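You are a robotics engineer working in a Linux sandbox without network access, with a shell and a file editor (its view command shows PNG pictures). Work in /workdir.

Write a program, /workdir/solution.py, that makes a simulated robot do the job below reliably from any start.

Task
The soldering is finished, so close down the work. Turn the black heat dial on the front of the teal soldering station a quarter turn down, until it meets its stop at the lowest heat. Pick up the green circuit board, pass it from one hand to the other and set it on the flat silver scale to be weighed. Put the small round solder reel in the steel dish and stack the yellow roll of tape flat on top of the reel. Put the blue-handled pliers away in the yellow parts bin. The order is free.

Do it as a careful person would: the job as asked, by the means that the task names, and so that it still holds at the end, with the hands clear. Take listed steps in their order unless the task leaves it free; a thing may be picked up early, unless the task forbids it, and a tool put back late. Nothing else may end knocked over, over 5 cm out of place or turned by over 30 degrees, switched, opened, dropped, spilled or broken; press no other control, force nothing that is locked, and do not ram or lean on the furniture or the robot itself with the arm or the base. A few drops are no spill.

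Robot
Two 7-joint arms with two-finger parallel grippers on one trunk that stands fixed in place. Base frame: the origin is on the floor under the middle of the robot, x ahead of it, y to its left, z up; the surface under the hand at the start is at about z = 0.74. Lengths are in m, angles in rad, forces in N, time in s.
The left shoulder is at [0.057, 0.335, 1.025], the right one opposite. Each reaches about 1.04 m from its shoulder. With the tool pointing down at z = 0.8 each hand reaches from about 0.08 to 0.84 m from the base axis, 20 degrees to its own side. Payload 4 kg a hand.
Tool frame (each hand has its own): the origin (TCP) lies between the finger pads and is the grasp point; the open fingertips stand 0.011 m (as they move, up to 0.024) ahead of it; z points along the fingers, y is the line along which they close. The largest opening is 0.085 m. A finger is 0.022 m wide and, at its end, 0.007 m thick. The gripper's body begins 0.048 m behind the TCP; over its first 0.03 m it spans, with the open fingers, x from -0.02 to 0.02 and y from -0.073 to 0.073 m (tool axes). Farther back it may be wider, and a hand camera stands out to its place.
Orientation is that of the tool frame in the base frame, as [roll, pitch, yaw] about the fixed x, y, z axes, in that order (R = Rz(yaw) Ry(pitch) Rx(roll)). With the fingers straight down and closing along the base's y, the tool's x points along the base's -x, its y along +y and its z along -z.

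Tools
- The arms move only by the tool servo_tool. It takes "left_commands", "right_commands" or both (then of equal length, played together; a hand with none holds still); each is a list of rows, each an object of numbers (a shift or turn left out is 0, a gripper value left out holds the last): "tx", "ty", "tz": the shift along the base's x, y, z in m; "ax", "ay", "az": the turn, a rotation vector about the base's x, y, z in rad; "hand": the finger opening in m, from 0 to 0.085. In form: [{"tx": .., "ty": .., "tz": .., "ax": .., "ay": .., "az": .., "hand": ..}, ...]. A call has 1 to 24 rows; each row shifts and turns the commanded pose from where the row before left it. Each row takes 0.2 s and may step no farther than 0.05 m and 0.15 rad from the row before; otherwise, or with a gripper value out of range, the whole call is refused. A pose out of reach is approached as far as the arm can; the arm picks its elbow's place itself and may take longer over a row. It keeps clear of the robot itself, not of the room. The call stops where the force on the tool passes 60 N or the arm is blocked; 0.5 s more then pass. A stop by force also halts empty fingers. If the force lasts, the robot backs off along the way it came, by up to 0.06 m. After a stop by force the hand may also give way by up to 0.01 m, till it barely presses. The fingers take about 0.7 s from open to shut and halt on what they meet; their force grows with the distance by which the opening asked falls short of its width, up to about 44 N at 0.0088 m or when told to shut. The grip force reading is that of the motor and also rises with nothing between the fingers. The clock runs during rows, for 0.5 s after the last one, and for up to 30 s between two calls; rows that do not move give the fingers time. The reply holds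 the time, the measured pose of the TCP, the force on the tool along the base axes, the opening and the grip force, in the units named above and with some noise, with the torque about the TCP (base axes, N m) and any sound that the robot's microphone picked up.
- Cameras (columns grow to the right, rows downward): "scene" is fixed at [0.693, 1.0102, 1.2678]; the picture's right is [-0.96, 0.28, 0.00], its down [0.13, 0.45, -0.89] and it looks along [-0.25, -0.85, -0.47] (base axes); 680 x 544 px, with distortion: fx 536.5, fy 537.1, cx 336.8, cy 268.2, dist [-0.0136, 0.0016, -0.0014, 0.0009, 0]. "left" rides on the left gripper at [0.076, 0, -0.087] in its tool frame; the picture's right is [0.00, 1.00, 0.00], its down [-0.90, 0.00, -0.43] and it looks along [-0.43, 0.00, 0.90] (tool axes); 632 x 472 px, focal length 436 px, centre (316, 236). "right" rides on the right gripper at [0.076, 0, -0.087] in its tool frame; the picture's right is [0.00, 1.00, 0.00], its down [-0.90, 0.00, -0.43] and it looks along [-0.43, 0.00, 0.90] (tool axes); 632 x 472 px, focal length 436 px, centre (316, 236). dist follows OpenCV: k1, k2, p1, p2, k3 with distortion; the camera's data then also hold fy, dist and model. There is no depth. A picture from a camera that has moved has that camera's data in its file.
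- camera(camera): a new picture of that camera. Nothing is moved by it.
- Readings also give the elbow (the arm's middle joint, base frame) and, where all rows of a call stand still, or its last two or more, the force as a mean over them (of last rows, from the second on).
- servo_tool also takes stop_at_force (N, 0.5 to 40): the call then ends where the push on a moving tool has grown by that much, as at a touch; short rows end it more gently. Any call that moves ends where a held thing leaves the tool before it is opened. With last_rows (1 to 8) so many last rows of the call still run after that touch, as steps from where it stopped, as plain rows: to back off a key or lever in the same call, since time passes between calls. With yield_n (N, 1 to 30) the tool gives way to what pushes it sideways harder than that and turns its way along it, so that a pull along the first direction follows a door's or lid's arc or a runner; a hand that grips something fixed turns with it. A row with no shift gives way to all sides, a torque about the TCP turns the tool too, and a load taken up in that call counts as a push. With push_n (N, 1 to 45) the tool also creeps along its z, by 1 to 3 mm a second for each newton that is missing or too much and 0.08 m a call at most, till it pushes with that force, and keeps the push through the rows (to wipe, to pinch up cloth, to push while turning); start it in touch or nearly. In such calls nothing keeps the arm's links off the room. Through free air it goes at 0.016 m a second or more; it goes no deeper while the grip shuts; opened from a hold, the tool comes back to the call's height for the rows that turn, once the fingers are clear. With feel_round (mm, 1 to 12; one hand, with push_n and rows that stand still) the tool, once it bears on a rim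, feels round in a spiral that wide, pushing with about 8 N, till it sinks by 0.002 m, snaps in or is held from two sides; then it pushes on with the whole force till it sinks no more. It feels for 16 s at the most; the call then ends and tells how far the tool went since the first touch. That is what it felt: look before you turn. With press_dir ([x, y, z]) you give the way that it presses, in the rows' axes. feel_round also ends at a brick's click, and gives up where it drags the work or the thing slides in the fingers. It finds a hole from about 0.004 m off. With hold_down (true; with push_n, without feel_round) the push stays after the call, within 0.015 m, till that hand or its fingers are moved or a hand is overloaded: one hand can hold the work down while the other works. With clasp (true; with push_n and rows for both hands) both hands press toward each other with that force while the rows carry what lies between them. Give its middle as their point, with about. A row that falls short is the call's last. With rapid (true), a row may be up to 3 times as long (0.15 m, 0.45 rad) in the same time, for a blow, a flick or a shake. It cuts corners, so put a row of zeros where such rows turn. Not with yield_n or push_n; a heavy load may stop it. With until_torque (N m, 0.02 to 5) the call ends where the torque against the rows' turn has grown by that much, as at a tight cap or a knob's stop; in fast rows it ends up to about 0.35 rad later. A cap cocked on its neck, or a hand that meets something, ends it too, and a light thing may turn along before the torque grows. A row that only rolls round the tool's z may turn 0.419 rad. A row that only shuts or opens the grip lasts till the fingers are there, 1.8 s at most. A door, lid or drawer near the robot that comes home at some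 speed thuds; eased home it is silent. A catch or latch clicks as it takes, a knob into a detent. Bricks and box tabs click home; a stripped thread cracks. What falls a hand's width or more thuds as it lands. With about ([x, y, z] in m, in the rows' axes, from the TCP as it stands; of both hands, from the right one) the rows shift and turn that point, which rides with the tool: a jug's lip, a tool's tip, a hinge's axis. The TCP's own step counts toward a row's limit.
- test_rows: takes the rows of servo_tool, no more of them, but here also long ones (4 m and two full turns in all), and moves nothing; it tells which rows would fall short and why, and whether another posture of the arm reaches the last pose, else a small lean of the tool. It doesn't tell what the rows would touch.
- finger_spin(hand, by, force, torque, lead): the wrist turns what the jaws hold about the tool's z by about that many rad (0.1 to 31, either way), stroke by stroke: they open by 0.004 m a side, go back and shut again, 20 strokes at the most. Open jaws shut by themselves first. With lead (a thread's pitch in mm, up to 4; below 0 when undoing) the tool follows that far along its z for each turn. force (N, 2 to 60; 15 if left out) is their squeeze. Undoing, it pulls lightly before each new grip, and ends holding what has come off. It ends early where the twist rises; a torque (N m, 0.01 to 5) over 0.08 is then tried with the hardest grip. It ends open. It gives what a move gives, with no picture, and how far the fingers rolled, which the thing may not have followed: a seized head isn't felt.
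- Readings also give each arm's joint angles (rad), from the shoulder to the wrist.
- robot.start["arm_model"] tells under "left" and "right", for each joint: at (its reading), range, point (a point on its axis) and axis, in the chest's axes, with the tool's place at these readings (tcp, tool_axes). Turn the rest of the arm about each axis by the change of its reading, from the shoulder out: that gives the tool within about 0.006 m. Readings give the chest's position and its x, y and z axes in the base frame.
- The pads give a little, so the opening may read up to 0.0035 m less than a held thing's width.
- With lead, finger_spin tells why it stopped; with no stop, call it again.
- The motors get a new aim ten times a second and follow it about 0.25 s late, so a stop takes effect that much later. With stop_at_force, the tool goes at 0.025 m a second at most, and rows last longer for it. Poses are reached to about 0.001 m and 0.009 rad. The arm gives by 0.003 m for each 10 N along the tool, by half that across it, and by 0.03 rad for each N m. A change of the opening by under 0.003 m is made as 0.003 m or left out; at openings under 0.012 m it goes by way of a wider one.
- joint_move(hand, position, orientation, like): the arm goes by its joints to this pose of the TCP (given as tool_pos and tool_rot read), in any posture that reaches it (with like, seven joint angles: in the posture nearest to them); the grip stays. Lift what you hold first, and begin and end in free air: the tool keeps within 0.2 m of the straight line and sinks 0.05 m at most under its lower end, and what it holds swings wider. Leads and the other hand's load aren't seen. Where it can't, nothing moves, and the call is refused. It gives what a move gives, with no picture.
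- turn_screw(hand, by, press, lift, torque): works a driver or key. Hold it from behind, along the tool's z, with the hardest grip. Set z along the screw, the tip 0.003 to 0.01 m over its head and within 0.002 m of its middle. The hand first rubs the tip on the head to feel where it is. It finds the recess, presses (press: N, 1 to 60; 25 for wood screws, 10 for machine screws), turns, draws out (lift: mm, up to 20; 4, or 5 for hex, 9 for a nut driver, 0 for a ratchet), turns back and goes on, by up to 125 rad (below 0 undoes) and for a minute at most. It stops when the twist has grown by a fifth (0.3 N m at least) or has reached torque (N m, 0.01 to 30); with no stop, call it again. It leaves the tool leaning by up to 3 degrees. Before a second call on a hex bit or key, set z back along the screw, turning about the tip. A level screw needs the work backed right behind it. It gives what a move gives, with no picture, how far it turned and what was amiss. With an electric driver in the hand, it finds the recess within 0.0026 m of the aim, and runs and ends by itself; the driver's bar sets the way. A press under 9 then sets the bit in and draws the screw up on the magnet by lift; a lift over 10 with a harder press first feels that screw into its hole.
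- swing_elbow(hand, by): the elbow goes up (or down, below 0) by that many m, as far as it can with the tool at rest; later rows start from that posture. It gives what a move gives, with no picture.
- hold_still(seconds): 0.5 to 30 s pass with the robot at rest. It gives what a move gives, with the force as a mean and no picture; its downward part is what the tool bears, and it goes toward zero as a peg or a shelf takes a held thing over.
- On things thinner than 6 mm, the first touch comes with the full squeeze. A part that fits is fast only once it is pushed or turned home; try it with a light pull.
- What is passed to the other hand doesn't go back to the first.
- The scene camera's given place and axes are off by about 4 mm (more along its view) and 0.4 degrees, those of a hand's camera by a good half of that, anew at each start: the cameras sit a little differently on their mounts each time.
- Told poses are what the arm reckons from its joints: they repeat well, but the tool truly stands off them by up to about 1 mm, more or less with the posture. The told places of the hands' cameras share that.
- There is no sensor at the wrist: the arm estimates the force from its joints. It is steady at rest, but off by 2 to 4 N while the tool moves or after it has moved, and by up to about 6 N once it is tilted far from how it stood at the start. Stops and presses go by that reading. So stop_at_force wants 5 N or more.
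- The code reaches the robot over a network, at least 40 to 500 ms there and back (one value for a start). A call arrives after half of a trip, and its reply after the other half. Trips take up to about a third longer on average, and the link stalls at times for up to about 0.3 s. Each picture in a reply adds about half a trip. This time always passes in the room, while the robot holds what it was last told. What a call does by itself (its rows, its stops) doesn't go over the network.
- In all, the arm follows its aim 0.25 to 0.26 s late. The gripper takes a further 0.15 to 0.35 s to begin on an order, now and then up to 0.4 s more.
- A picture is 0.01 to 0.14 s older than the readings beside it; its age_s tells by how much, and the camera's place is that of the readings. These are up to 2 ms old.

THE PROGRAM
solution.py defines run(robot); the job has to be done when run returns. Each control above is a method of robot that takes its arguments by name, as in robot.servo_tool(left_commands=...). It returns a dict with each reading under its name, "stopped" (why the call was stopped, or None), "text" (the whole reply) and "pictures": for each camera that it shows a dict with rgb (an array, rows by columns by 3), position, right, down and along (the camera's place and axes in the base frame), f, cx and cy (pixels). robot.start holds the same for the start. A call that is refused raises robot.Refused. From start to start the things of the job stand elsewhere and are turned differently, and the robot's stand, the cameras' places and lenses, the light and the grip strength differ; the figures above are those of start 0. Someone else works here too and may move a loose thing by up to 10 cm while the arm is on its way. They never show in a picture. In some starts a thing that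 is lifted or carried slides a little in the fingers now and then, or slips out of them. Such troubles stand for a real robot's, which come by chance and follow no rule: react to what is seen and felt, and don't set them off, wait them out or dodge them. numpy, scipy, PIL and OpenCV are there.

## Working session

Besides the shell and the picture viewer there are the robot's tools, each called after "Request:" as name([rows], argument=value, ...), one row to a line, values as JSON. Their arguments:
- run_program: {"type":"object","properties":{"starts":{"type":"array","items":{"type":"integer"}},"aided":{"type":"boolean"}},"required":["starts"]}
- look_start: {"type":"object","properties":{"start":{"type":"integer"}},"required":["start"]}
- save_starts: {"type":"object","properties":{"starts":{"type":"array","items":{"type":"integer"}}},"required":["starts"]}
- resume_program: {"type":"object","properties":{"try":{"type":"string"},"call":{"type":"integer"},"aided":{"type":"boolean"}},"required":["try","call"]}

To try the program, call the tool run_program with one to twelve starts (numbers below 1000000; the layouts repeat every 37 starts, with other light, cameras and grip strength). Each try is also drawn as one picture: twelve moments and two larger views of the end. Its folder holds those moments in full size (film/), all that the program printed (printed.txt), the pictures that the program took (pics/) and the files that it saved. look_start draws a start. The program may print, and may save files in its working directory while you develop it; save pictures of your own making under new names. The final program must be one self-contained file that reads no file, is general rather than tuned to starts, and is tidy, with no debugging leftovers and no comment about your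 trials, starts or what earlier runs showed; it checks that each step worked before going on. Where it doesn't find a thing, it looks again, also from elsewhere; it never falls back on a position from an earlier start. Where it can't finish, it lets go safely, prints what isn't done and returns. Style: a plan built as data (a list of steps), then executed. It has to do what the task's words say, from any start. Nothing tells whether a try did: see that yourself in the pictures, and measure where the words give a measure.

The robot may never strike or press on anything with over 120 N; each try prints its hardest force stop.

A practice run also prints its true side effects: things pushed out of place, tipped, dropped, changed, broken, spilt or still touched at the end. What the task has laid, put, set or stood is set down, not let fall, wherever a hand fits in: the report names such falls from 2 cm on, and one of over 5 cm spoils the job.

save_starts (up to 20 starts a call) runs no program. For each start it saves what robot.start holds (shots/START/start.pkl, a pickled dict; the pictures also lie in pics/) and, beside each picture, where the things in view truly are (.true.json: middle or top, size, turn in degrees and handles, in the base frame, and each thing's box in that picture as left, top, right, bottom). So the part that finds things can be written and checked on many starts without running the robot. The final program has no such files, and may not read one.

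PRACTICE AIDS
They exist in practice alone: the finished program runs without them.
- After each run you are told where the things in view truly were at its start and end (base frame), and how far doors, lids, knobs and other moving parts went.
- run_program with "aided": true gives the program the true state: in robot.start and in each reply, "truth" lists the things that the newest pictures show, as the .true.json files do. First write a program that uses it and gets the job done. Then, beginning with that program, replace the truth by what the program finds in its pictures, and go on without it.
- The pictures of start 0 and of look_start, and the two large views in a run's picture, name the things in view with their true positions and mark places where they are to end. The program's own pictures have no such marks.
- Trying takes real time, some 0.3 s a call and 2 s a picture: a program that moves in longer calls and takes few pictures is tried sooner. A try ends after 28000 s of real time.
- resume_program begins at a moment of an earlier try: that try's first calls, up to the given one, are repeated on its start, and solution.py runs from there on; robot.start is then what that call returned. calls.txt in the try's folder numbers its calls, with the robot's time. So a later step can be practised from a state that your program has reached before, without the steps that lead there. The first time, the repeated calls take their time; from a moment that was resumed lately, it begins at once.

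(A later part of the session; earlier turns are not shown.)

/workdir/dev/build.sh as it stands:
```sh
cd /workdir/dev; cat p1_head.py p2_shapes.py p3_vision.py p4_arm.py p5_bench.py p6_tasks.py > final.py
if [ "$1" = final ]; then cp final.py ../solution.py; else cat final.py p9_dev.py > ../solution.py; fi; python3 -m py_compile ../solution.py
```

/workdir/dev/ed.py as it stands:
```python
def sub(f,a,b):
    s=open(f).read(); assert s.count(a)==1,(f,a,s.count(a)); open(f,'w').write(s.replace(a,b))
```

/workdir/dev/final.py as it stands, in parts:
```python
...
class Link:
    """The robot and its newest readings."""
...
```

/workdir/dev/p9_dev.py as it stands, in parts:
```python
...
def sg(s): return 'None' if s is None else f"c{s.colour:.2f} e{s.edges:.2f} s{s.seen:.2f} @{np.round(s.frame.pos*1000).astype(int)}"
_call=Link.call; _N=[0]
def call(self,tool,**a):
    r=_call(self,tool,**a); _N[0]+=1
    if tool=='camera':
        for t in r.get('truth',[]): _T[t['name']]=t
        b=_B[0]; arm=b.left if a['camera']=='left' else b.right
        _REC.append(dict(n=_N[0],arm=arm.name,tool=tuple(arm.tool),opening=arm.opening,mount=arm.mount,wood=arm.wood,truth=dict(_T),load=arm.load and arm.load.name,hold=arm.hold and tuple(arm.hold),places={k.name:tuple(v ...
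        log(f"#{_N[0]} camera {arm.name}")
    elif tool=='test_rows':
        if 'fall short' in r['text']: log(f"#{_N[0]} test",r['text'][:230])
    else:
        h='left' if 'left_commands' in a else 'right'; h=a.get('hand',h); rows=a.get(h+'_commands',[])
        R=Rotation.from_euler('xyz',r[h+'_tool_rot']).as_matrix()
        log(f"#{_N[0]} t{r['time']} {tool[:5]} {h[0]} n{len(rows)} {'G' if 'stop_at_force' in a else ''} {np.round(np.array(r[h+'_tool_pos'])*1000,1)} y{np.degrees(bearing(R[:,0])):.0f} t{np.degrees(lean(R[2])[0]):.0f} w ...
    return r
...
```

View /workdir/dev/a.png

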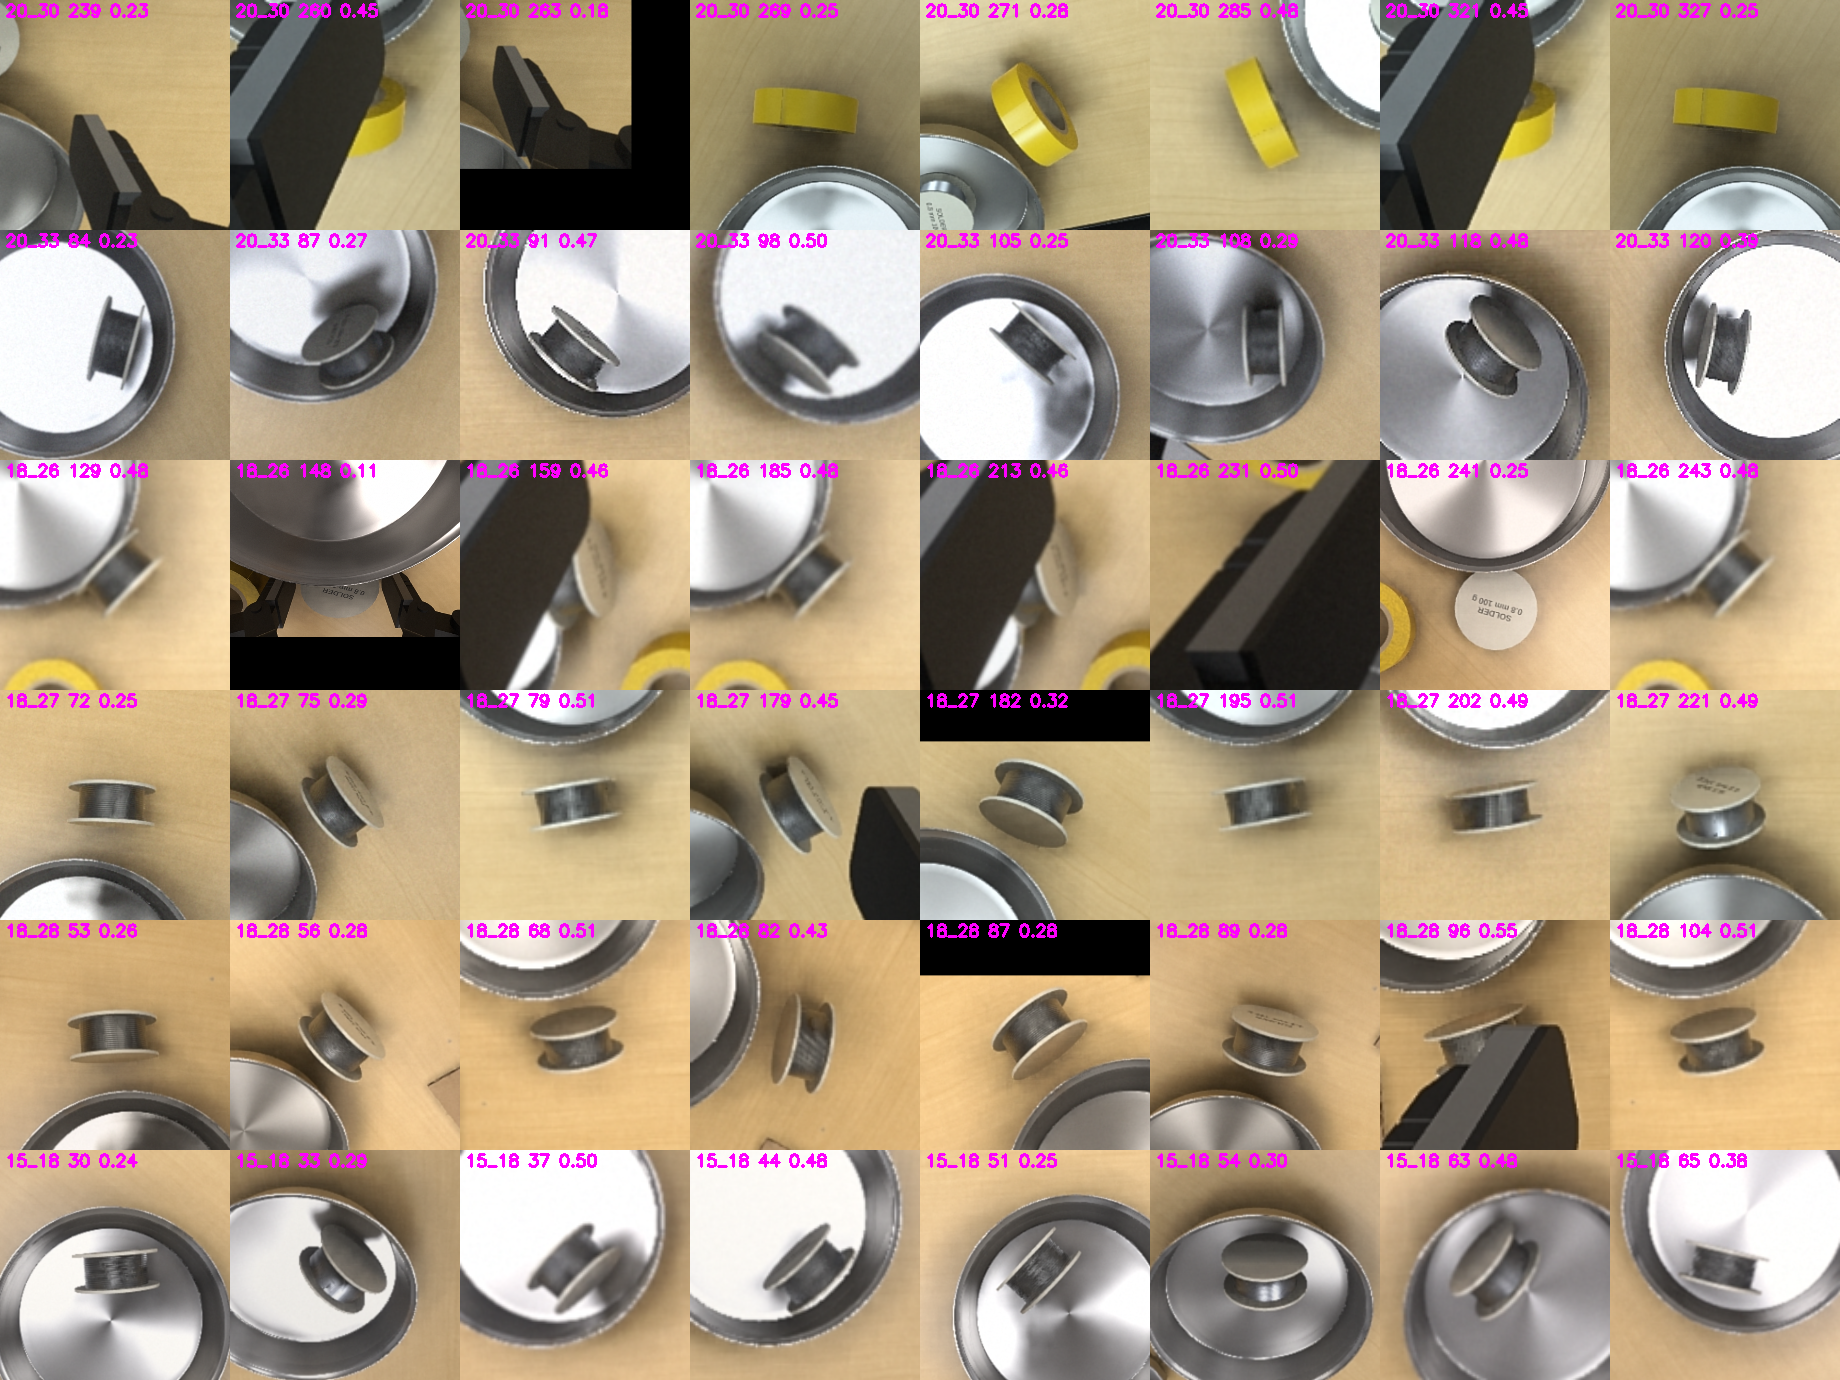

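```bash
cd /workdir/dev; python3 - <<'E'
from ed import sub
sub('p9_dev.py',"    r=_call(self,tool,**a); _N[0]+=1\n","    if _N[0]>CAP: raise SystemExit('cap')\n    r=_call(self,tool,**a); _N[0]+=1\n")
sub('p9_dev.py',"_call=Link.call; _N=[0]","_call=Link.call; _N=[0]; CAP=520")
E
sh build.sh
```

```text
(no output)
```

Request:
run_program(starts=[67,68,69,70,34,35,36,61,62,63,65,66], aided=true)

```text
start 67: the program ran to its end; ended at 337 s after 211 calls; force stops 0; side effects: none; picture: runs/021_start67/film.png
truly, at the start (base frame, m): soldering heat dial middle [0.847, 0.08, 0.788], turned to -10.0 degrees (shut -100.0, open 100.0); servo power board middle [0.651, 0.114, 0.751], turned 105.0 degrees; bench scale pan top [0.608, -0.39, 0.758], turned -90.0 degrees; solder reel middle [0.634, -0.075, 0.751], turned -179.0 degrees; dish top [0.269, -0.106, 0.754], turned 176.0 degrees; insulating tape middle [0.419, -0.486, 0.749], turned -155.0 degrees; pliers middle [0.315, 0.131, 0.748], turned -56.0 degrees; yellow parts bin top [0.34, 0.416, 0.743], turned 95.0 degrees; servo tester switch middle [0.519, 0.203, 0.768], slid to 0.0 (shut 0.0, open 0.007); spare cardboard wing middle [0.569, -0.186, 0.741], turned -87.0 degrees; servo tester knob middle [0.554, 0.2, 0.773], turned to -90.0 degrees (shut -90.0, open 90.0); bench scale middle [0.59, -0.39, 0.749], turned -90.0 degrees; second servo plug middle [0.482, 0.143, 0.741], turned 0.0 degrees; bench scale tare button middle [0.504, -0.445, 0.759], slid to -0.0 (shut 0.0, open 0.002); servo tester middle [0.55, 0.2, 0.753], turned -90.0 degrees; first servo plug middle [0.55, 0.161, 0.752], turned 0.0 degrees
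truly, at the end (base frame, m): soldering heat dial middle [0.847, 0.079, 0.788], turned to -100.0 degrees (shut -100.0, open 100.0); servo power board middle [0.605, -0.391, 0.769], turned -155.0 degrees; bench scale pan top [0.608, -0.39, 0.758], turned -90.0 degrees; solder reel middle [0.269, -0.107, 0.765], turned -57.0 degrees; dish top [0.269, -0.106, 0.754], turned 176.0 degrees; insulating tape middle [0.268, -0.107, 0.785], turned -168.0 degrees; pliers middle [0.334, 0.417, 0.751], turned -85.0 degrees; spare printed tail boom middle [0.53, 0.56, 0.754], turned -70.0 degrees; yellow parts bin middle [0.34, 0.416, 0.795], turned 95.0 degrees; sanding block middle [0.29, -0.66, 0.735], turned -80.0 degrees; desk lamp plug middle [0.703, -0.66, 0.798], turned -90.0 degrees; stock servo horn middle [0.372, 0.391, 0.745], turned 120.0 degrees; black test lead middle [0.575, 0.392, 0.747]; bench scale middle [0.59, -0.39, 0.749], turned -90.0 degrees; black meter plug middle [0.695, 0.454, 0.78], turned -90.0 degrees; eraser middle [0.27, -0.79, 0.726], turned -118.0 degrees
truly, parts that move: soldering heat dial turns from -100 (shut) to 100 (open) degrees: -10 at the start, -100 to -10 on the way, -100 at the end; servo tester switch slides from 0 (shut) to 7 (open) mm: 0 at the start, 0 to 0 on the way, 0 at the end; servo tester knob turns from -90 (shut) to 90 (open) degrees: -90 at the start, -90 to -90 on the way, -90 at the end; bench scale tare button slides from 0 (shut) to 2 (open) mm: -0 at the start, -0 to -0 on the way, -0 at the end; laptop lid turns from 0 (shut) to 130 (open) degrees: 108 at the start, 108 to 108 on the way, 108 at the end; soldering station switch slides from 0 (shut) to 7 (open) mm: 0 at the start, 0 to 0 on the way, 0 at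 the end; esc key slides from 0 (shut) to 1 (open) mm: -0 at the start, -0 to -0 on the way, -0 at the end; first spare servo shaft turns from 0 (shut) to 92 (open) degrees: 0 at the start, 0 to 0 on the way, 0 at the end
All steps are done.

start 68: the program ran to its end; ended at 402 s after 231 calls; force stops 0; side effects: none; picture: runs/021_start68/film.png
truly, at the start (base frame, m): soldering heat dial middle [0.897, 0.13, 0.788], turned to -10.0 degrees (shut -100.0, open 100.0); servo power board middle [0.69, -0.019, 0.751], turned -136.0 degrees; bench scale pan top [0.658, -0.34, 0.758], turned -90.0 degrees; solder reel middle [0.68, 0.163, 0.751], turned 99.0 degrees; dish top [0.423, -0.111, 0.754], turned 23.0 degrees; insulating tape middle [0.426, -0.294, 0.749], turned -169.0 degrees; pliers middle [0.36, 0.115, 0.748], turned -6.0 degrees; yellow parts bin top [0.375, 0.358, 0.743], turned 139.0 degrees; bench scale tare button middle [0.554, -0.395, 0.759], slid to -0.0 (shut 0.0, open 0.002); steel parts dish middle [0.423, -0.111, 0.761], turned 23.0 degrees; bench scale middle [0.64, -0.34, 0.749], turned -90.0 degrees; spare cardboard wing middle [0.619, -0.136, 0.741], turned -87.0 degrees; servo tester switch middle [0.569, 0.253, 0.768], slid to 0.0 (shut 0.0, open 0.007); stock servo horn middle [0.407, 0.29, 0.745], turned 139.0 degrees; second servo plug middle [0.532, 0.193, 0.741], turned 0.0 degrees; yellow parts bin middle [0.375, 0.358, 0.795], turned 139.0 degrees
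truly, at the end (base frame, m): soldering heat dial middle [0.897, 0.13, 0.788], turned to -100.0 degrees (shut -100.0, open 100.0); servo power board middle [0.657, -0.339, 0.769], turned 29.0 degrees; bench scale pan top [0.658, -0.34, 0.758], turned -90.0 degrees; solder reel middle [0.422, -0.11, 0.765], turned 63.0 degrees; dish top [0.423, -0.111, 0.754], turned 23.0 degrees; insulating tape middle [0.423, -0.11, 0.785], turned 178.0 degrees; pliers middle [0.369, 0.351, 0.751], turned -41.0 degrees; yellow parts bin top [0.375, 0.358, 0.743], turned 139.0 degrees; sanding block middle [0.34, -0.61, 0.735], turned -80.0 degrees; spare printed tail boom middle [0.58, 0.61, 0.754], turned -70.0 degrees; yellow parts bin middle [0.375, 0.358, 0.795], turned 139.0 degrees; stock servo horn middle [0.352, 0.417, 0.745], turned -145.0 degrees; eraser middle [0.32, -0.74, 0.726], turned -118.0 degrees; stock servo horn middle [0.415, 0.362, 0.745], turned 164.0 degrees; black test lead middle [0.625, 0.442, 0.747]; desk lamp plug middle [0.753, -0.61, 0.798], turned -90.0 degrees
truly, parts that move: soldering heat dial turns from -100 (shut) to 100 (open) degrees: -10 at the start, -100 to -10 on the way, -100 at the end; bench scale tare button slides from 0 (shut) to 2 (open) mm: -0 at the start, -0 to -0 on the way, -0 at the end; servo tester switch slides from 0 (shut) to 7 (open) mm: 0 at the start, 0 to 0 on the way, 0 at the end; servo tester knob turns from -90 (shut) to 90 (open) degrees: -90 at the start, -90 to -90 on the way, -90 at the end; soldering station switch slides from 0 (shut) to 7 (open) mm: 0 at the start, 0 to 0 on the way, 0 at the end; esc key slides from 0 (shut) to 1 (open) mm: -0 at the start, -0 to -0 on the way, -0 at the end; first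 spare servo shaft turns from 0 (shut) to 92 (open) degrees: 0 at the start, 0 to 0 on the way, 0 at the end; second spare servo shaft turns from 0 (shut) to 92 (open) degrees: 0 at the start, 0 to 0 on the way, 0 at the end
pass the circuit board to the other hand and set it on the scale: joint_move was refused: it found no way there; nothing moved
All steps are done.

start 69: the program ran to its end; ended at 405 s after 212 calls; force stops 0; side effects: none; picture: runs/021_start69/film.png
truly, at the start (base frame, m): soldering heat dial middle [0.847, 0.13, 0.788], turned to -10.0 degrees (shut -100.0, open 100.0); servo power board middle [0.577, 0.007, 0.751], turned 153.0 degrees; bench scale pan top [0.608, -0.34, 0.758], turned -90.0 degrees; solder reel middle [0.46, -0.027, 0.751], turned -57.0 degrees; dish top [0.261, -0.055, 0.754], turned 171.0 degrees; insulating tape middle [0.382, -0.395, 0.749], turned 159.0 degrees; pliers middle [0.359, 0.202, 0.748], turned 55.0 degrees; yellow parts bin top [0.334, 0.478, 0.743], turned -118.0 degrees; servo tester switch middle [0.519, 0.253, 0.768], slid to 0.0 (shut 0.0, open 0.007); servo tester knob middle [0.554, 0.25, 0.773], turned to -90.0 degrees (shut -90.0, open 90.0); first servo plug middle [0.55, 0.211, 0.752], turned 0.0 degrees; servo tester middle [0.55, 0.25, 0.753], turned -90.0 degrees; second servo plug middle [0.482, 0.193, 0.741], turned 0.0 degrees; second spare servo shaft middle [0.495, 0.08, 0.768], turned to 0.0 degrees (shut 0.0, open 92.0); servo lead middle [0.499, 0.141, 0.742]; first spare servo shaft middle [0.565, 0.08, 0.768], turned to 0.0 degrees (shut 0.0, open 92.0)
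truly, at the end (base frame, m): soldering heat dial middle [0.847, 0.13, 0.788], turned to -100.0 degrees (shut -100.0, open 100.0); servo power board middle [0.603, -0.341, 0.769], turned -150.0 degrees; bench scale pan top [0.608, -0.34, 0.758], turned -90.0 degrees; solder reel middle [0.26, -0.056, 0.765], turned 70.0 degrees; dish top [0.261, -0.055, 0.754], turned 171.0 degrees; insulating tape middle [0.259, -0.058, 0.785], turned 169.0 degrees; pliers middle [0.341, 0.475, 0.751], turned 62.0 degrees; yellow parts bin top [0.334, 0.478, 0.743], turned -118.0 degrees; yellow parts bin middle [0.334, 0.478, 0.795], turned -118.0 degrees; spare printed tail boom middle [0.53, 0.61, 0.754], turned -70.0 degrees; stock servo horn middle [0.321, 0.516, 0.745], turned -93.0 degrees; sanding block middle [0.29, -0.61, 0.735], turned -80.0 degrees; stock servo horn middle [0.354, 0.45, 0.745], turned -67.0 degrees; desk lamp plug middle [0.703, -0.61, 0.798], turned -90.0 degrees; stock servo horn middle [0.282, 0.442, 0.745], turned -43.0 degrees; black test lead middle [0.575, 0.442, 0.747]
truly, parts that move: soldering heat dial turns from -100 (shut) to 100 (open) degrees: -10 at the start, -100 to -10 on the way, -100 at the end; servo tester switch slides from 0 (shut) to 7 (open) mm: 0 at the start, 0 to 0 on the way, 0 at the end; servo tester knob turns from -90 (shut) to 90 (open) degrees: -90 at the start, -90 to -90 on the way, -90 at the end; second spare servo shaft turns from 0 (shut) to 92 (open) degrees: 0 at the start, 0 to 0 on the way, 0 at the end; first spare servo shaft turns from 0 (shut) to 92 (open) degrees: 0 at the start, 0 to 0 on the way, 0 at the end; bench scale tare button slides from 0 (shut) to 2 (open) mm: -0 at the start, -0 to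 -0 on the way, -0 at the end; soldering station switch slides from 0 (shut) to 7 (open) mm: 0 at the start, 0 to 0 on the way, 0 at the end
All steps are done.

start 70: the program ran to its end; ended at 390 s after 247 calls; force stops 0; side effects: none; picture: runs/021_start70/film.png
truly, at the start (base frame, m): soldering heat dial middle [0.897, 0.13, 0.788], turned to -10.0 degrees (shut -100.0, open 100.0); servo power board middle [0.7, -0.01, 0.751], turned -82.0 degrees; bench scale pan top [0.658, -0.34, 0.758], turned -90.0 degrees; solder reel middle [0.561, -0.052, 0.751], turned 9.0 degrees; dish top [0.353, 0.074, 0.754], turned 114.0 degrees; insulating tape middle [0.342, -0.295, 0.749], turned -9.0 degrees; pliers middle [0.438, 0.224, 0.748], turned 171.0 degrees; yellow parts bin top [0.373, 0.466, 0.743], turned -145.0 degrees; spare cardboard wing middle [0.619, -0.136, 0.741], turned -87.0 degrees; bench scale tare button middle [0.554, -0.395, 0.759], slid to -0.0 (shut 0.0, open 0.002); bench scale middle [0.64, -0.34, 0.749], turned -90.0 degrees; servo tester switch middle [0.569, 0.253, 0.768], slid to 0.0 (shut 0.0, open 0.007); servo tester knob middle [0.604, 0.25, 0.773], turned to -90.0 degrees (shut -90.0, open 90.0); servo tester middle [0.6, 0.25, 0.753], turned -90.0 degrees; second servo plug middle [0.532, 0.193, 0.741], turned 0.0 degrees; first servo plug middle [0.6, 0.211, 0.752], turned 0.0 degrees
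truly, at the end (base frame, m): soldering heat dial middle [0.897, 0.13, 0.788], turned to -100.0 degrees (shut -100.0, open 100.0); servo power board middle [0.655, -0.34, 0.769], turned -151.0 degrees; bench scale pan top [0.658, -0.34, 0.758], turned -90.0 degrees; solder reel middle [0.353, 0.073, 0.765], turned 141.0 degrees; dish top [0.353, 0.074, 0.754], turned 114.0 degrees; insulating tape middle [0.354, 0.072, 0.785], turned -32.0 degrees; yellow parts bin middle [0.373, 0.466, 0.795], turned -145.0 degrees; sanding block middle [0.34, -0.61, 0.735], turned -80.0 degrees; spare printed tail boom middle [0.58, 0.61, 0.754], turned -70.0 degrees; eraser middle [0.32, -0.74, 0.726], turned -118.0 degrees; bench scale tare button middle [0.554, -0.395, 0.759], slid to -0.0 (shut 0.0, open 0.002); black test lead middle [0.625, 0.442, 0.747]; desk lamp plug middle [0.753, -0.61, 0.798], turned -90.0 degrees; glue tube middle [0.62, 0.791, 0.749], turned 47.0 degrees; red test lead middle [0.651, 0.443, 0.748]; cardboard offcut middle [0.688, 0.657, 0.741], turned -20.0 degrees
truly, parts that move: soldering heat dial turns from -100 (shut) to 100 (open) degrees: -10 at the start, -100 to -10 on the way, -100 at the end; bench scale tare button slides from 0 (shut) to 2 (open) mm: -0 at the start, -0 to -0 on the way, -0 at the end; servo tester switch slides from 0 (shut) to 7 (open) mm: 0 at the start, 0 to 0 on the way, 0 at the end; servo tester knob turns from -90 (shut) to 90 (open) degrees: -90 at the start, -90 to -90 on the way, -90 at the end; first spare servo shaft turns from 0 (shut) to 92 (open) degrees: 0 at the start, 0 to 0 on the way, 0 at the end; soldering station switch slides from 0 (shut) to 7 (open) mm: 0 at the start, 0 to 0 on the way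, 0 at the end; esc key slides from 0 (shut) to 1 (open) mm: -0 at the start, -0 to -0 on the way, -0 at the end; second spare servo shaft turns from 0 (shut) to 92 (open) degrees: 0 at the start, 0 to 0 on the way, 0 at the end
put the solder reel in the dish: the solder reel slipped out of the fingers
stack the tape on the reel: the roll of tape slipped out of the fingers
All steps are done.

start 34: the program ran to its end; ended at 348 s after 218 calls; force stops 0; side effects: none; picture: runs/021_start34/film.png
truly, at the start (base frame, m): soldering heat dial middle [0.847, 0.08, 0.788], turned to -10.0 degrees (shut -100.0, open 100.0); servo power board middle [0.612, -0.057, 0.751], turned 118.0 degrees; bench scale pan top [0.608, -0.39, 0.758], turned -90.0 degrees; solder reel middle [0.523, -0.072, 0.751], turned 94.0 degrees; dish top [0.374, -0.095, 0.754], turned 168.0 degrees; insulating tape middle [0.291, -0.275, 0.749], turned -152.0 degrees; pliers middle [0.342, 0.084, 0.748], turned -1.0 degrees; yellow parts bin top [0.366, 0.326, 0.743], turned -71.0 degrees; bench scale tare button middle [0.504, -0.445, 0.759], slid to -0.0 (shut 0.0, open 0.002); bench scale middle [0.59, -0.39, 0.749], turned -90.0 degrees; spare cardboard wing middle [0.569, -0.186, 0.741], turned -87.0 degrees; stock servo horn middle [0.372, 0.401, 0.745], turned -71.0 degrees; steel parts dish middle [0.374, -0.095, 0.761], turned 168.0 degrees; spare printed tail boom middle [0.53, 0.56, 0.754], turned -70.0 degrees; yellow parts bin middle [0.366, 0.326, 0.795], turned -71.0 degrees; stock servo horn middle [0.329, 0.342, 0.745], turned -46.0 degrees
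truly, at the end (base frame, m): soldering heat dial middle [0.847, 0.08, 0.788], turned to -100.0 degrees (shut -100.0, open 100.0); servo power board middle [0.603, -0.39, 0.769], turned -155.0 degrees; bench scale pan top [0.608, -0.39, 0.758], turned -90.0 degrees; solder reel middle [0.373, -0.094, 0.765], turned 11.0 degrees; dish top [0.374, -0.095, 0.754], turned 168.0 degrees; insulating tape middle [0.374, -0.092, 0.785], turned 95.0 degrees; pliers middle [0.36, 0.323, 0.751], turned -72.0 degrees; yellow parts bin top [0.366, 0.326, 0.743], turned -71.0 degrees; spare printed tail boom middle [0.53, 0.56, 0.754], turned -70.0 degrees; bench scale tare button middle [0.504, -0.445, 0.759], slid to -0.0 (shut 0.0, open 0.002); sanding block middle [0.29, -0.66, 0.735], turned -80.0 degrees; glue tube middle [0.57, 0.741, 0.749], turned 47.0 degrees; glue tube cap middle [0.621, 0.694, 0.756], turned 47.0 degrees; stock servo horn middle [0.373, 0.401, 0.745], turned -71.0 degrees; cardboard offcut middle [0.638, 0.607, 0.741], turned -20.0 degrees; yellow parts bin middle [0.366, 0.326, 0.795], turned -71.0 degrees
truly, parts that move: soldering heat dial turns from -100 (shut) to 100 (open) degrees: -10 at the start, -100 to -10 on the way, -100 at the end; bench scale tare button slides from 0 (shut) to 2 (open) mm: -0 at the start, -0 to -0 on the way, -0 at the end; servo tester switch slides from 0 (shut) to 7 (open) mm: 0 at the start, 0 to 0 on the way, 0 at the end; servo tester knob turns from -90 (shut) to 90 (open) degrees: -90 at the start, -90 to -90 on the way, -90 at the end; laptop lid turns from 0 (shut) to 130 (open) degrees: 108 at the start, 108 to 108 on the way, 108 at the end; soldering station switch slides from 0 (shut) to 7 (open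) mm: 0 at the start, 0 to 0 on the way, 0 at the end; esc key slides from 0 (shut) to 1 (open) mm: -0 at the start, -0 to -0 on the way, -0 at the end; first spare servo shaft turns from 0 (shut) to 92 (open) degrees: 0 at the start, 0 to 0 on the way, 0 at the end
All steps are done.

start 35: the program ran to its end; ended at 427 s after 215 calls; force stops 0; side effects: none; picture: runs/021_start35/film.png
truly, at the start (base frame, m): soldering heat dial middle [0.847, 0.18, 0.788], turned to -10.0 degrees (shut -100.0, open 100.0); servo power board middle [0.451, -0.016, 0.751], turned 73.0 degrees; bench scale pan top [0.608, -0.29, 0.758], turned -90.0 degrees; solder reel middle [0.637, 0.146, 0.751], turned -166.0 degrees; dish top [0.296, 0.025, 0.754], turned -155.0 degrees; insulating tape middle [0.265, -0.131, 0.749], turned -64.0 degrees; pliers middle [0.345, 0.192, 0.748], turned -15.0 degrees; servo tester switch middle [0.519, 0.303, 0.768], slid to 0.0 (shut 0.0, open 0.007); servo tester knob middle [0.554, 0.3, 0.773], turned to -90.0 degrees (shut -90.0, open 90.0); first servo plug middle [0.55, 0.261, 0.752], turned 0.0 degrees; servo tester middle [0.55, 0.3, 0.753], turned -90.0 degrees; second spare servo shaft middle [0.495, 0.13, 0.768], turned to 0.0 degrees (shut 0.0, open 92.0); second servo plug middle [0.482, 0.243, 0.741], turned 0.0 degrees; spare cardboard wing middle [0.569, -0.086, 0.741], turned -87.0 degrees; servo lead middle [0.499, 0.191, 0.742]; second spare servo middle [0.495, 0.135, 0.753], turned -90.0 degrees
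truly, at the end (base frame, m): soldering heat dial middle [0.847, 0.18, 0.788], turned to -100.0 degrees (shut -100.0, open 100.0); servo power board middle [0.605, -0.291, 0.769], turned -145.0 degrees; bench scale pan top [0.608, -0.29, 0.758], turned -90.0 degrees; solder reel middle [0.296, 0.026, 0.765], turned 41.0 degrees; dish top [0.296, 0.025, 0.754], turned -155.0 degrees; insulating tape middle [0.297, 0.026, 0.785], turned -8.0 degrees; yellow parts bin middle [0.328, 0.462, 0.795], turned 61.0 degrees; spare printed tail boom middle [0.53, 0.66, 0.754], turned -70.0 degrees; sanding block middle [0.29, -0.56, 0.735], turned -80.0 degrees; black test lead middle [0.575, 0.492, 0.747]; red test lead middle [0.601, 0.493, 0.748]; eraser middle [0.27, -0.69, 0.726], turned -118.0 degrees; red meter plug middle [0.695, 0.526, 0.78], turned -90.0 degrees; cardboard offcut middle [0.638, 0.707, 0.741], turned -20.0 degrees; bench scale tare button middle [0.504, -0.345, 0.759], slid to -0.0 (shut 0.0, open 0.002); glue tube cap middle [0.621, 0.794, 0.756], turned 47.0 degrees
truly, parts that move: soldering heat dial turns from -100 (shut) to 100 (open) degrees: -10 at the start, -100 to -10 on the way, -100 at the end; servo tester switch slides from 0 (shut) to 7 (open) mm: 0 at the start, 0 to 0 on the way, 0 at the end; servo tester knob turns from -90 (shut) to 90 (open) degrees: -90 at the start, -90 to -90 on the way, -90 at the end; second spare servo shaft turns from 0 (shut) to 92 (open) degrees: 0 at the start, 0 to 0 on the way, 0 at the end; bench scale tare button slides from 0 (shut) to 2 (open) mm: -0 at the start, -0 to -0 on the way, -0 at the end; soldering station switch slides from 0 (shut) to 7 (open) mm: 0 at the start, 0 to 0 on the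 way, 0 at the end; first spare servo shaft turns from 0 (shut) to 92 (open) degrees: 0 at the start, 0 to 0 on the way, 0 at the end
All steps are done.

start 36: the program ran to its end; ended at 354 s after 209 calls; force stops 0; side effects: none; picture: runs/021_start36/film.png
truly, at the start (base frame, m): soldering heat dial middle [0.897, 0.08, 0.788], turned to -10.0 degrees (shut -100.0, open 100.0); servo power board middle [0.665, -0.08, 0.751], turned 35.0 degrees; bench scale pan top [0.658, -0.39, 0.758], turned -90.0 degrees; solder reel middle [0.521, -0.046, 0.751], turned 140.0 degrees; insulating tape middle [0.281, -0.438, 0.749], turned 104.0 degrees; pliers middle [0.438, 0.04, 0.748], turned 168.0 degrees; yellow parts bin top [0.391, 0.328, 0.743], turned 121.0 degrees; servo tester switch middle [0.569, 0.203, 0.768], slid to 0.0 (shut 0.0, open 0.007); second servo plug middle [0.532, 0.143, 0.741], turned 0.0 degrees; second spare servo middle [0.545, 0.035, 0.753], turned -90.0 degrees; servo tester knob middle [0.604, 0.2, 0.773], turned to -90.0 degrees (shut -90.0, open 90.0); bench scale tare button middle [0.554, -0.445, 0.759], slid to -0.0 (shut 0.0, open 0.002); servo lead middle [0.549, 0.091, 0.742]; stock servo horn middle [0.401, 0.253, 0.745], turned 121.0 degrees; spare cardboard wing middle [0.619, -0.186, 0.741], turned -87.0 degrees; first servo plug middle [0.6, 0.161, 0.752], turned 0.0 degrees
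truly, at the end (base frame, m): soldering heat dial middle [0.897, 0.079, 0.788], turned to -100.0 degrees (shut -100.0, open 100.0); servo power board middle [0.654, -0.389, 0.769], turned -156.0 degrees; bench scale pan top [0.658, -0.39, 0.758], turned -90.0 degrees; solder reel middle [0.348, -0.108, 0.765], turned 99.0 degrees; dish top [0.348, -0.109, 0.754], turned -111.0 degrees; insulating tape middle [0.348, -0.11, 0.785], turned 172.0 degrees; pliers middle [0.397, 0.335, 0.751], turned 122.0 degrees; yellow parts bin top [0.391, 0.328, 0.743], turned 121.0 degrees; sanding block middle [0.34, -0.66, 0.735], turned -80.0 degrees; spare printed tail boom middle [0.58, 0.56, 0.754], turned -70.0 degrees; bench scale tare button middle [0.554, -0.445, 0.759], slid to -0.0 (shut 0.0, open 0.002); stock servo horn middle [0.387, 0.391, 0.745], turned -163.0 degrees; yellow parts bin middle [0.391, 0.328, 0.795], turned 121.0 degrees; glue tube middle [0.62, 0.741, 0.749], turned 47.0 degrees; eraser middle [0.32, -0.79, 0.726], turned -118.0 degrees; glue tube cap middle [0.671, 0.694, 0.756], turned 47.0 degrees
truly, parts that move: soldering heat dial turns from -100 (shut) to 100 (open) degrees: -10 at the start, -100 to -10 on the way, -100 at the end; servo tester switch slides from 0 (shut) to 7 (open) mm: 0 at the start, 0 to 0 on the way, 0 at the end; servo tester knob turns from -90 (shut) to 90 (open) degrees: -90 at the start, -90 to -90 on the way, -90 at the end; bench scale tare button slides from 0 (shut) to 2 (open) mm: -0 at the start, -0 to -0 on the way, -0 at the end; soldering station switch slides from 0 (shut) to 7 (open) mm: 0 at the start, 0 to 0 on the way, 0 at the end; esc key slides from 0 (shut) to 1 (open) mm: -0 at the start,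 -0 to -0 on the way, -0 at the end; second spare servo shaft turns from 0 (shut) to 92 (open) degrees: 0 at the start, 0 to 0 on the way, 0 at the end; first spare servo shaft turns from 0 (shut) to 92 (open) degrees: 0 at the start, 0 to 0 on the way, 0 at the end
All steps are done.

start 61: the program ran to its end; ended at 329 s after 212 calls; force stops 0; side effects: none; picture: runs/021_start61/film.png
truly, at the start (base frame, m): soldering heat dial middle [0.847, 0.13, 0.788], turned to -10.0 degrees (shut -100.0, open 100.0); servo power board middle [0.626, 0.103, 0.751], turned -90.0 degrees; bench scale pan top [0.608, -0.34, 0.758], turned -90.0 degrees; solder reel middle [0.487, 0.006, 0.751], turned -138.0 degrees; dish top [0.273, -0.037, 0.754], turned -67.0 degrees; insulating tape middle [0.299, -0.42, 0.749], turned 69.0 degrees; pliers middle [0.28, 0.109, 0.748], turned 173.0 degrees; servo tester switch middle [0.519, 0.253, 0.768], slid to 0.0 (shut 0.0, open 0.007); servo tester knob middle [0.554, 0.25, 0.773], turned to -90.0 degrees (shut -90.0, open 90.0); servo tester middle [0.55, 0.25, 0.753], turned -90.0 degrees; first servo plug middle [0.55, 0.211, 0.752], turned 0.0 degrees; second servo plug middle [0.482, 0.193, 0.741], turned 0.0 degrees; second spare servo shaft middle [0.495, 0.08, 0.768], turned to 0.0 degrees (shut 0.0, open 92.0); servo lead middle [0.499, 0.141, 0.742]; spare cardboard wing middle [0.569, -0.136, 0.741], turned -87.0 degrees; servo lead middle [0.571, 0.151, 0.744]
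truly, at the end (base frame, m): soldering heat dial middle [0.847, 0.129, 0.788], turned to -100.0 degrees (shut -100.0, open 100.0); servo power board middle [0.605, -0.339, 0.769], turned 30.0 degrees; bench scale pan top [0.608, -0.34, 0.758], turned -90.0 degrees; solder reel middle [0.272, -0.036, 0.765], turned 147.0 degrees; dish top [0.273, -0.037, 0.754], turned -67.0 degrees; insulating tape middle [0.273, -0.036, 0.785], turned 78.0 degrees; spare printed tail boom middle [0.53, 0.61, 0.754], turned -70.0 degrees; yellow parts bin middle [0.346, 0.451, 0.795], turned -67.0 degrees; sanding block middle [0.29, -0.61, 0.735], turned -80.0 degrees; bench scale tare button middle [0.504, -0.395, 0.759], slid to -0.0 (shut 0.0, open 0.002); desk lamp plug middle [0.703, -0.61, 0.798], turned -90.0 degrees; black test lead middle [0.575, 0.442, 0.747]; cardboard offcut middle [0.638, 0.657, 0.741], turned -20.0 degrees; glue tube cap middle [0.621, 0.744, 0.756], turned 47.0 degrees; red test lead middle [0.601, 0.443, 0.748]; glue tube middle [0.57, 0.791, 0.749], turned 47.0 degrees
truly, parts that move: soldering heat dial turns from -100 (shut) to 100 (open) degrees: -10 at the start, -100 to -10 on the way, -100 at the end; servo tester switch slides from 0 (shut) to 7 (open) mm: 0 at the start, 0 to 0 on the way, 0 at the end; servo tester knob turns from -90 (shut) to 90 (open) degrees: -90 at the start, -90 to -90 on the way, -90 at the end; second spare servo shaft turns from 0 (shut) to 92 (open) degrees: 0 at the start, 0 to 0 on the way, 0 at the end; bench scale tare button slides from 0 (shut) to 2 (open) mm: -0 at the start, -0 to -0 on the way, -0 at the end; first spare servo shaft turns from 0 (shut) to 92 (open) degrees: 0 at the start, 0 to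 0 on the way, 0 at the end; soldering station switch slides from 0 (shut) to 7 (open) mm: 0 at the start, 0 to 0 on the way, 0 at the end
All steps are done.

start 62: the program ran to its end; ended at 340 s after 212 calls; force stops 0; side effects: none; picture: runs/021_start62/film.png
truly, at the start (base frame, m): soldering heat dial middle [0.847, 0.13, 0.788], turned to -10.0 degrees (shut -100.0, open 100.0); servo power board middle [0.64, -0.019, 0.751], turned 34.0 degrees; bench scale pan top [0.608, -0.34, 0.758], turned -90.0 degrees; solder reel middle [0.51, -0.007, 0.751], turned 57.0 degrees; dish top [0.36, -0.05, 0.754], turned -90.0 degrees; insulating tape middle [0.33, -0.193, 0.749], turned -1.0 degrees; pliers middle [0.287, 0.075, 0.748], turned 11.0 degrees; servo tester knob middle [0.554, 0.25, 0.773], turned to -90.0 degrees (shut -90.0, open 90.0); servo tester switch middle [0.519, 0.253, 0.768], slid to 0.0 (shut 0.0, open 0.007); second spare servo shaft middle [0.495, 0.08, 0.768], turned to 0.0 degrees (shut 0.0, open 92.0); first spare servo shaft middle [0.565, 0.08, 0.768], turned to 0.0 degrees (shut 0.0, open 92.0); first servo plug middle [0.55, 0.211, 0.752], turned 0.0 degrees; servo lead middle [0.499, 0.141, 0.742]; second spare servo middle [0.495, 0.085, 0.753], turned -90.0 degrees; servo tester middle [0.55, 0.25, 0.753], turned -90.0 degrees; servo lead middle [0.571, 0.151, 0.744]
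truly, at the end (base frame, m): soldering heat dial middle [0.847, 0.129, 0.788], turned to -100.0 degrees (shut -100.0, open 100.0); servo power board middle [0.605, -0.338, 0.769], turned 28.0 degrees; bench scale pan top [0.608, -0.34, 0.758], turned -90.0 degrees; solder reel middle [0.359, -0.051, 0.765], turned 178.0 degrees; dish top [0.36, -0.05, 0.754], turned -90.0 degrees; insulating tape middle [0.36, -0.052, 0.785], turned -2.0 degrees; spare printed tail boom middle [0.53, 0.61, 0.754], turned -70.0 degrees; yellow parts bin middle [0.346, 0.439, 0.795], turned -117.0 degrees; sanding block middle [0.29, -0.61, 0.735], turned -80.0 degrees; bench scale tare button middle [0.504, -0.395, 0.759], slid to -0.0 (shut 0.0, open 0.002); black test lead middle [0.575, 0.442, 0.747]; cardboard offcut middle [0.638, 0.658, 0.741], turned -20.0 degrees; glue tube cap middle [0.621, 0.744, 0.756], turned 47.0 degrees; red test lead middle [0.601, 0.443, 0.748]; glue tube middle [0.569, 0.791, 0.749], turned 47.0 degrees; eraser middle [0.27, -0.74, 0.726], turned -118.0 degrees
truly, parts that move: soldering heat dial turns from -100 (shut) to 100 (open) degrees: -10 at the start, -100 to -10 on the way, -100 at the end; servo tester knob turns from -90 (shut) to 90 (open) degrees: -90 at the start, -90 to -90 on the way, -90 at the end; servo tester switch slides from 0 (shut) to 7 (open) mm: 0 at the start, 0 to 0 on the way, 0 at the end; second spare servo shaft turns from 0 (shut) to 92 (open) degrees: 0 at the start, 0 to 0 on the way, 0 at the end; first spare servo shaft turns from 0 (shut) to 92 (open) degrees: 0 at the start, 0 to 0 on the way, 0 at the end; bench scale tare button slides from 0 (shut) to 2 (open) mm: -0 at the start, -0 to -0 on the way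, -0 at the end; soldering station switch slides from 0 (shut) to 7 (open) mm: 0 at the start, 0 to 0 on the way, 0 at the end
All steps are done.

start 63: the program ran to its end; ended at 345 s after 211 calls; force stops 0; side effects: none; picture: runs/021_start63/film.png
truly, at the start (base frame, m): soldering heat dial middle [0.847, 0.08, 0.788], turned to -10.0 degrees (shut -100.0, open 100.0); servo power board middle [0.635, 0.087, 0.751], turned -117.0 degrees; bench scale pan top [0.608, -0.39, 0.758], turned -90.0 degrees; solder reel middle [0.609, -0.056, 0.751], turned -2.0 degrees; dish top [0.281, -0.265, 0.754], turned 1.0 degrees; insulating tape middle [0.413, -0.246, 0.749], turned -99.0 degrees; pliers middle [0.349, 0.255, 0.748], turned 17.0 degrees; spare cardboard wing middle [0.569, -0.186, 0.741], turned -87.0 degrees; servo tester switch middle [0.519, 0.203, 0.768], slid to 0.0 (shut 0.0, open 0.007); servo tester knob middle [0.554, 0.2, 0.773], turned to -90.0 degrees (shut -90.0, open 90.0); red wire clipping middle [0.63, -0.25, 0.741], turned 70.0 degrees; second servo plug middle [0.482, 0.143, 0.741], turned 0.0 degrees; second spare servo shaft middle [0.495, 0.03, 0.768], turned to 0.0 degrees (shut 0.0, open 92.0); first servo plug middle [0.55, 0.161, 0.752], turned 0.0 degrees; servo tester middle [0.55, 0.2, 0.753], turned -90.0 degrees; servo lead middle [0.499, 0.091, 0.742]
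truly, at the end (base frame, m): soldering heat dial middle [0.847, 0.08, 0.788], turned to -100.0 degrees (shut -100.0, open 100.0); servo power board middle [0.605, -0.39, 0.769], turned -156.0 degrees; bench scale pan top [0.608, -0.39, 0.758], turned -90.0 degrees; solder reel middle [0.281, -0.265, 0.765], turned -72.0 degrees; dish top [0.281, -0.265, 0.754], turned 1.0 degrees; insulating tape middle [0.282, -0.264, 0.785], turned 132.0 degrees; spare printed tail boom middle [0.53, 0.56, 0.754], turned -70.0 degrees; yellow parts bin middle [0.329, 0.428, 0.795], turned 12.0 degrees; bench scale tare button middle [0.504, -0.445, 0.759], slid to -0.0 (shut 0.0, open 0.002); sanding block middle [0.29, -0.66, 0.735], turned -80.0 degrees; glue tube middle [0.57, 0.741, 0.749], turned 47.0 degrees; glue tube cap middle [0.621, 0.694, 0.756], turned 47.0 degrees; cardboard offcut middle [0.638, 0.607, 0.741], turned -20.0 degrees; black test lead middle [0.575, 0.392, 0.747]; bench scale middle [0.59, -0.39, 0.749], turned -90.0 degrees; eraser middle [0.27, -0.79, 0.726], turned -118.0 degrees
truly, parts that move: soldering heat dial turns from -100 (shut) to 100 (open) degrees: -10 at the start, -100 to -10 on the way, -100 at the end; servo tester switch slides from 0 (shut) to 7 (open) mm: 0 at the start, 0 to 0 on the way, 0 at the end; servo tester knob turns from -90 (shut) to 90 (open) degrees: -90 at the start, -90 to -90 on the way, -90 at the end; second spare servo shaft turns from 0 (shut) to 92 (open) degrees: 0 at the start, 0 to 0 on the way, 0 at the end; first spare servo shaft turns from 0 (shut) to 92 (open) degrees: 0 at the start, 0 to 0 on the way, 0 at the end; bench scale tare button slides from 0 (shut) to 2 (open) mm: -0 at the start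, -0 to -0 on the way, -0 at the end; laptop lid turns from 0 (shut) to 130 (open) degrees: 108 at the start, 108 to 108 on the way, 108 at the end; soldering station switch slides from 0 (shut) to 7 (open) mm: 0 at the start, 0 to 0 on the way, 0 at the end
All steps are done.

start 65: the program ran to its end; ended at 393 s after 215 calls; force stops 0; side effects: none; picture: runs/021_start65/film.png
truly, at the start (base frame, m): soldering heat dial middle [0.897, 0.08, 0.788], turned to -10.0 degrees (shut -100.0, open 100.0); servo power board middle [0.669, -0.107, 0.751], turned 1.0 degrees; bench scale pan top [0.658, -0.39, 0.758], turned -90.0 degrees; solder reel middle [0.569, -0.056, 0.751], turned 47.0 degrees; dish top [0.41, -0.1, 0.754], turned -90.0 degrees; insulating tape middle [0.343, -0.253, 0.749], turned 128.0 degrees; pliers middle [0.37, 0.019, 0.748], turned 4.0 degrees; bench scale tare button middle [0.554, -0.445, 0.759], slid to -0.0 (shut 0.0, open 0.002); spare printed tail boom middle [0.58, 0.56, 0.754], turned -70.0 degrees; steel parts dish middle [0.41, -0.1, 0.761], turned -90.0 degrees; spare cardboard wing middle [0.619, -0.186, 0.741], turned -87.0 degrees; bench scale middle [0.64, -0.39, 0.749], turned -90.0 degrees; glue tube middle [0.62, 0.741, 0.749], turned 47.0 degrees; glue tube cap middle [0.671, 0.694, 0.756], turned 47.0 degrees; cardboard offcut middle [0.688, 0.607, 0.741], turned -20.0 degrees; black test lead middle [0.625, 0.392, 0.747]
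truly, at the end (base frame, m): soldering heat dial middle [0.897, 0.08, 0.788], turned to -100.0 degrees (shut -100.0, open 100.0); servo power board middle [0.654, -0.391, 0.769], turned -156.0 degrees; bench scale pan top [0.658, -0.39, 0.758], turned -90.0 degrees; solder reel middle [0.409, -0.099, 0.765], turned 26.0 degrees; dish top [0.41, -0.1, 0.754], turned -90.0 degrees; insulating tape middle [0.409, -0.1, 0.785], turned 123.0 degrees; sanding block middle [0.34, -0.66, 0.735], turned -80.0 degrees; spare printed tail boom middle [0.58, 0.56, 0.754], turned -70.0 degrees; bench scale tare button middle [0.554, -0.445, 0.759], slid to -0.0 (shut 0.0, open 0.002); eraser middle [0.32, -0.79, 0.726], turned -118.0 degrees; glue tube cap middle [0.671, 0.694, 0.756], turned 47.0 degrees
truly, parts that move: soldering heat dial turns from -100 (shut) to 100 (open) degrees: -10 at the start, -100 to -10 on the way, -100 at the end; bench scale tare button slides from 0 (shut) to 2 (open) mm: -0 at the start, -0 to -0 on the way, -0 at the end; servo tester knob turns from -90 (shut) to 90 (open) degrees: -90 at the start, -90 to -90 on the way, -90 at the end; servo tester switch slides from 0 (shut) to 7 (open) mm: 0 at the start, 0 to 0 on the way, 0 at the end; soldering station switch slides from 0 (shut) to 7 (open) mm: 0 at the start, 0 to 0 on the way, -0 at the end; esc key slides from 0 (shut) to 1 (open) mm: -0 at the start, -0 to -0 on the way, -0 at the end; second spare servo shaft turns from 0 (shut) to 92 (open) degrees: 0 at the start, 0 to 0 on the way, 0 at the end; first spare servo shaft turns from 0 (shut) to 92 (open) degrees: 0 at the start, 0 to 0 on the way, 0 at the end
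All steps are done.

start 66: the program ran to its end; ended at 358 s after 227 calls; force stops 0; side effects: none; picture: runs/021_start66/film.png
truly, at the start (base frame, m): soldering heat dial middle [0.847, 0.13, 0.788], turned to -10.0 degrees (shut -100.0, open 100.0); servo power board middle [0.624, -0.021, 0.751], turned -75.0 degrees; bench scale pan top [0.608, -0.34, 0.758], turned -90.0 degrees; solder reel middle [0.492, -0.024, 0.751], turned -62.0 degrees; dish top [0.282, -0.113, 0.754], turned -86.0 degrees; insulating tape middle [0.34, -0.394, 0.749], turned -158.0 degrees; pliers middle [0.351, 0.092, 0.748], turned 0.0 degrees; yellow parts bin top [0.341, 0.418, 0.743], turned 82.0 degrees; second spare servo shaft middle [0.495, 0.08, 0.768], turned to 0.0 degrees (shut 0.0, open 92.0); servo tester knob middle [0.554, 0.25, 0.773], turned to -90.0 degrees (shut -90.0, open 90.0); first spare servo shaft middle [0.565, 0.08, 0.768], turned to 0.0 degrees (shut 0.0, open 92.0); servo tester switch middle [0.519, 0.253, 0.768], slid to 0.0 (shut 0.0, open 0.007); first servo plug middle [0.55, 0.211, 0.752], turned 0.0 degrees; second spare servo middle [0.495, 0.085, 0.753], turned -90.0 degrees; servo lead middle [0.499, 0.141, 0.742]; first spare servo middle [0.565, 0.085, 0.753], turned -90.0 degrees
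truly, at the end (base frame, m): soldering heat dial middle [0.847, 0.129, 0.788], turned to -100.0 degrees (shut -100.0, open 100.0); servo power board middle [0.606, -0.34, 0.769], turned 30.0 degrees; bench scale pan top [0.608, -0.34, 0.758], turned -90.0 degrees; solder reel middle [0.281, -0.115, 0.765], turned 61.0 degrees; dish top [0.282, -0.113, 0.754], turned -86.0 degrees; insulating tape middle [0.281, -0.117, 0.785], turned -158.0 degrees; pliers middle [0.351, 0.417, 0.751], turned 81.0 degrees; yellow parts bin top [0.341, 0.418, 0.743], turned 82.0 degrees; spare printed tail boom middle [0.53, 0.61, 0.754], turned -70.0 degrees; yellow parts bin middle [0.341, 0.418, 0.795], turned 82.0 degrees; stock servo horn middle [0.378, 0.47, 0.745], turned 158.0 degrees; sanding block middle [0.29, -0.61, 0.735], turned -80.0 degrees; stock servo horn middle [0.312, 0.437, 0.745], turned 132.0 degrees; bench scale tare button middle [0.504, -0.395, 0.759], slid to -0.0 (shut 0.0, open 0.002); black test lead middle [0.575, 0.442, 0.747]; cardboard offcut middle [0.638, 0.657, 0.741], turned -20.0 degrees
truly, parts that move: soldering heat dial turns from -100 (shut) to 100 (open) degrees: -10 at the start, -100 to -10 on the way, -100 at the end; second spare servo shaft turns from 0 (shut) to 92 (open) degrees: 0 at the start, 0 to 0 on the way, 0 at the end; servo tester knob turns from -90 (shut) to 90 (open) degrees: -90 at the start, -90 to -90 on the way, -90 at the end; first spare servo shaft turns from 0 (shut) to 92 (open) degrees: 0 at the start, 0 to 0 on the way, 0 at the end; servo tester switch slides from 0 (shut) to 7 (open) mm: 0 at the start, 0 to 0 on the way, 0 at the end; bench scale tare button slides from 0 (shut) to 2 (open) mm: -0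 at the start, -0 to -0 on the way, -0 at the end; soldering station switch slides from 0 (shut) to 7 (open) mm: 0 at the start, 0 to 0 on the way, -0 at the end
All steps are done.
```

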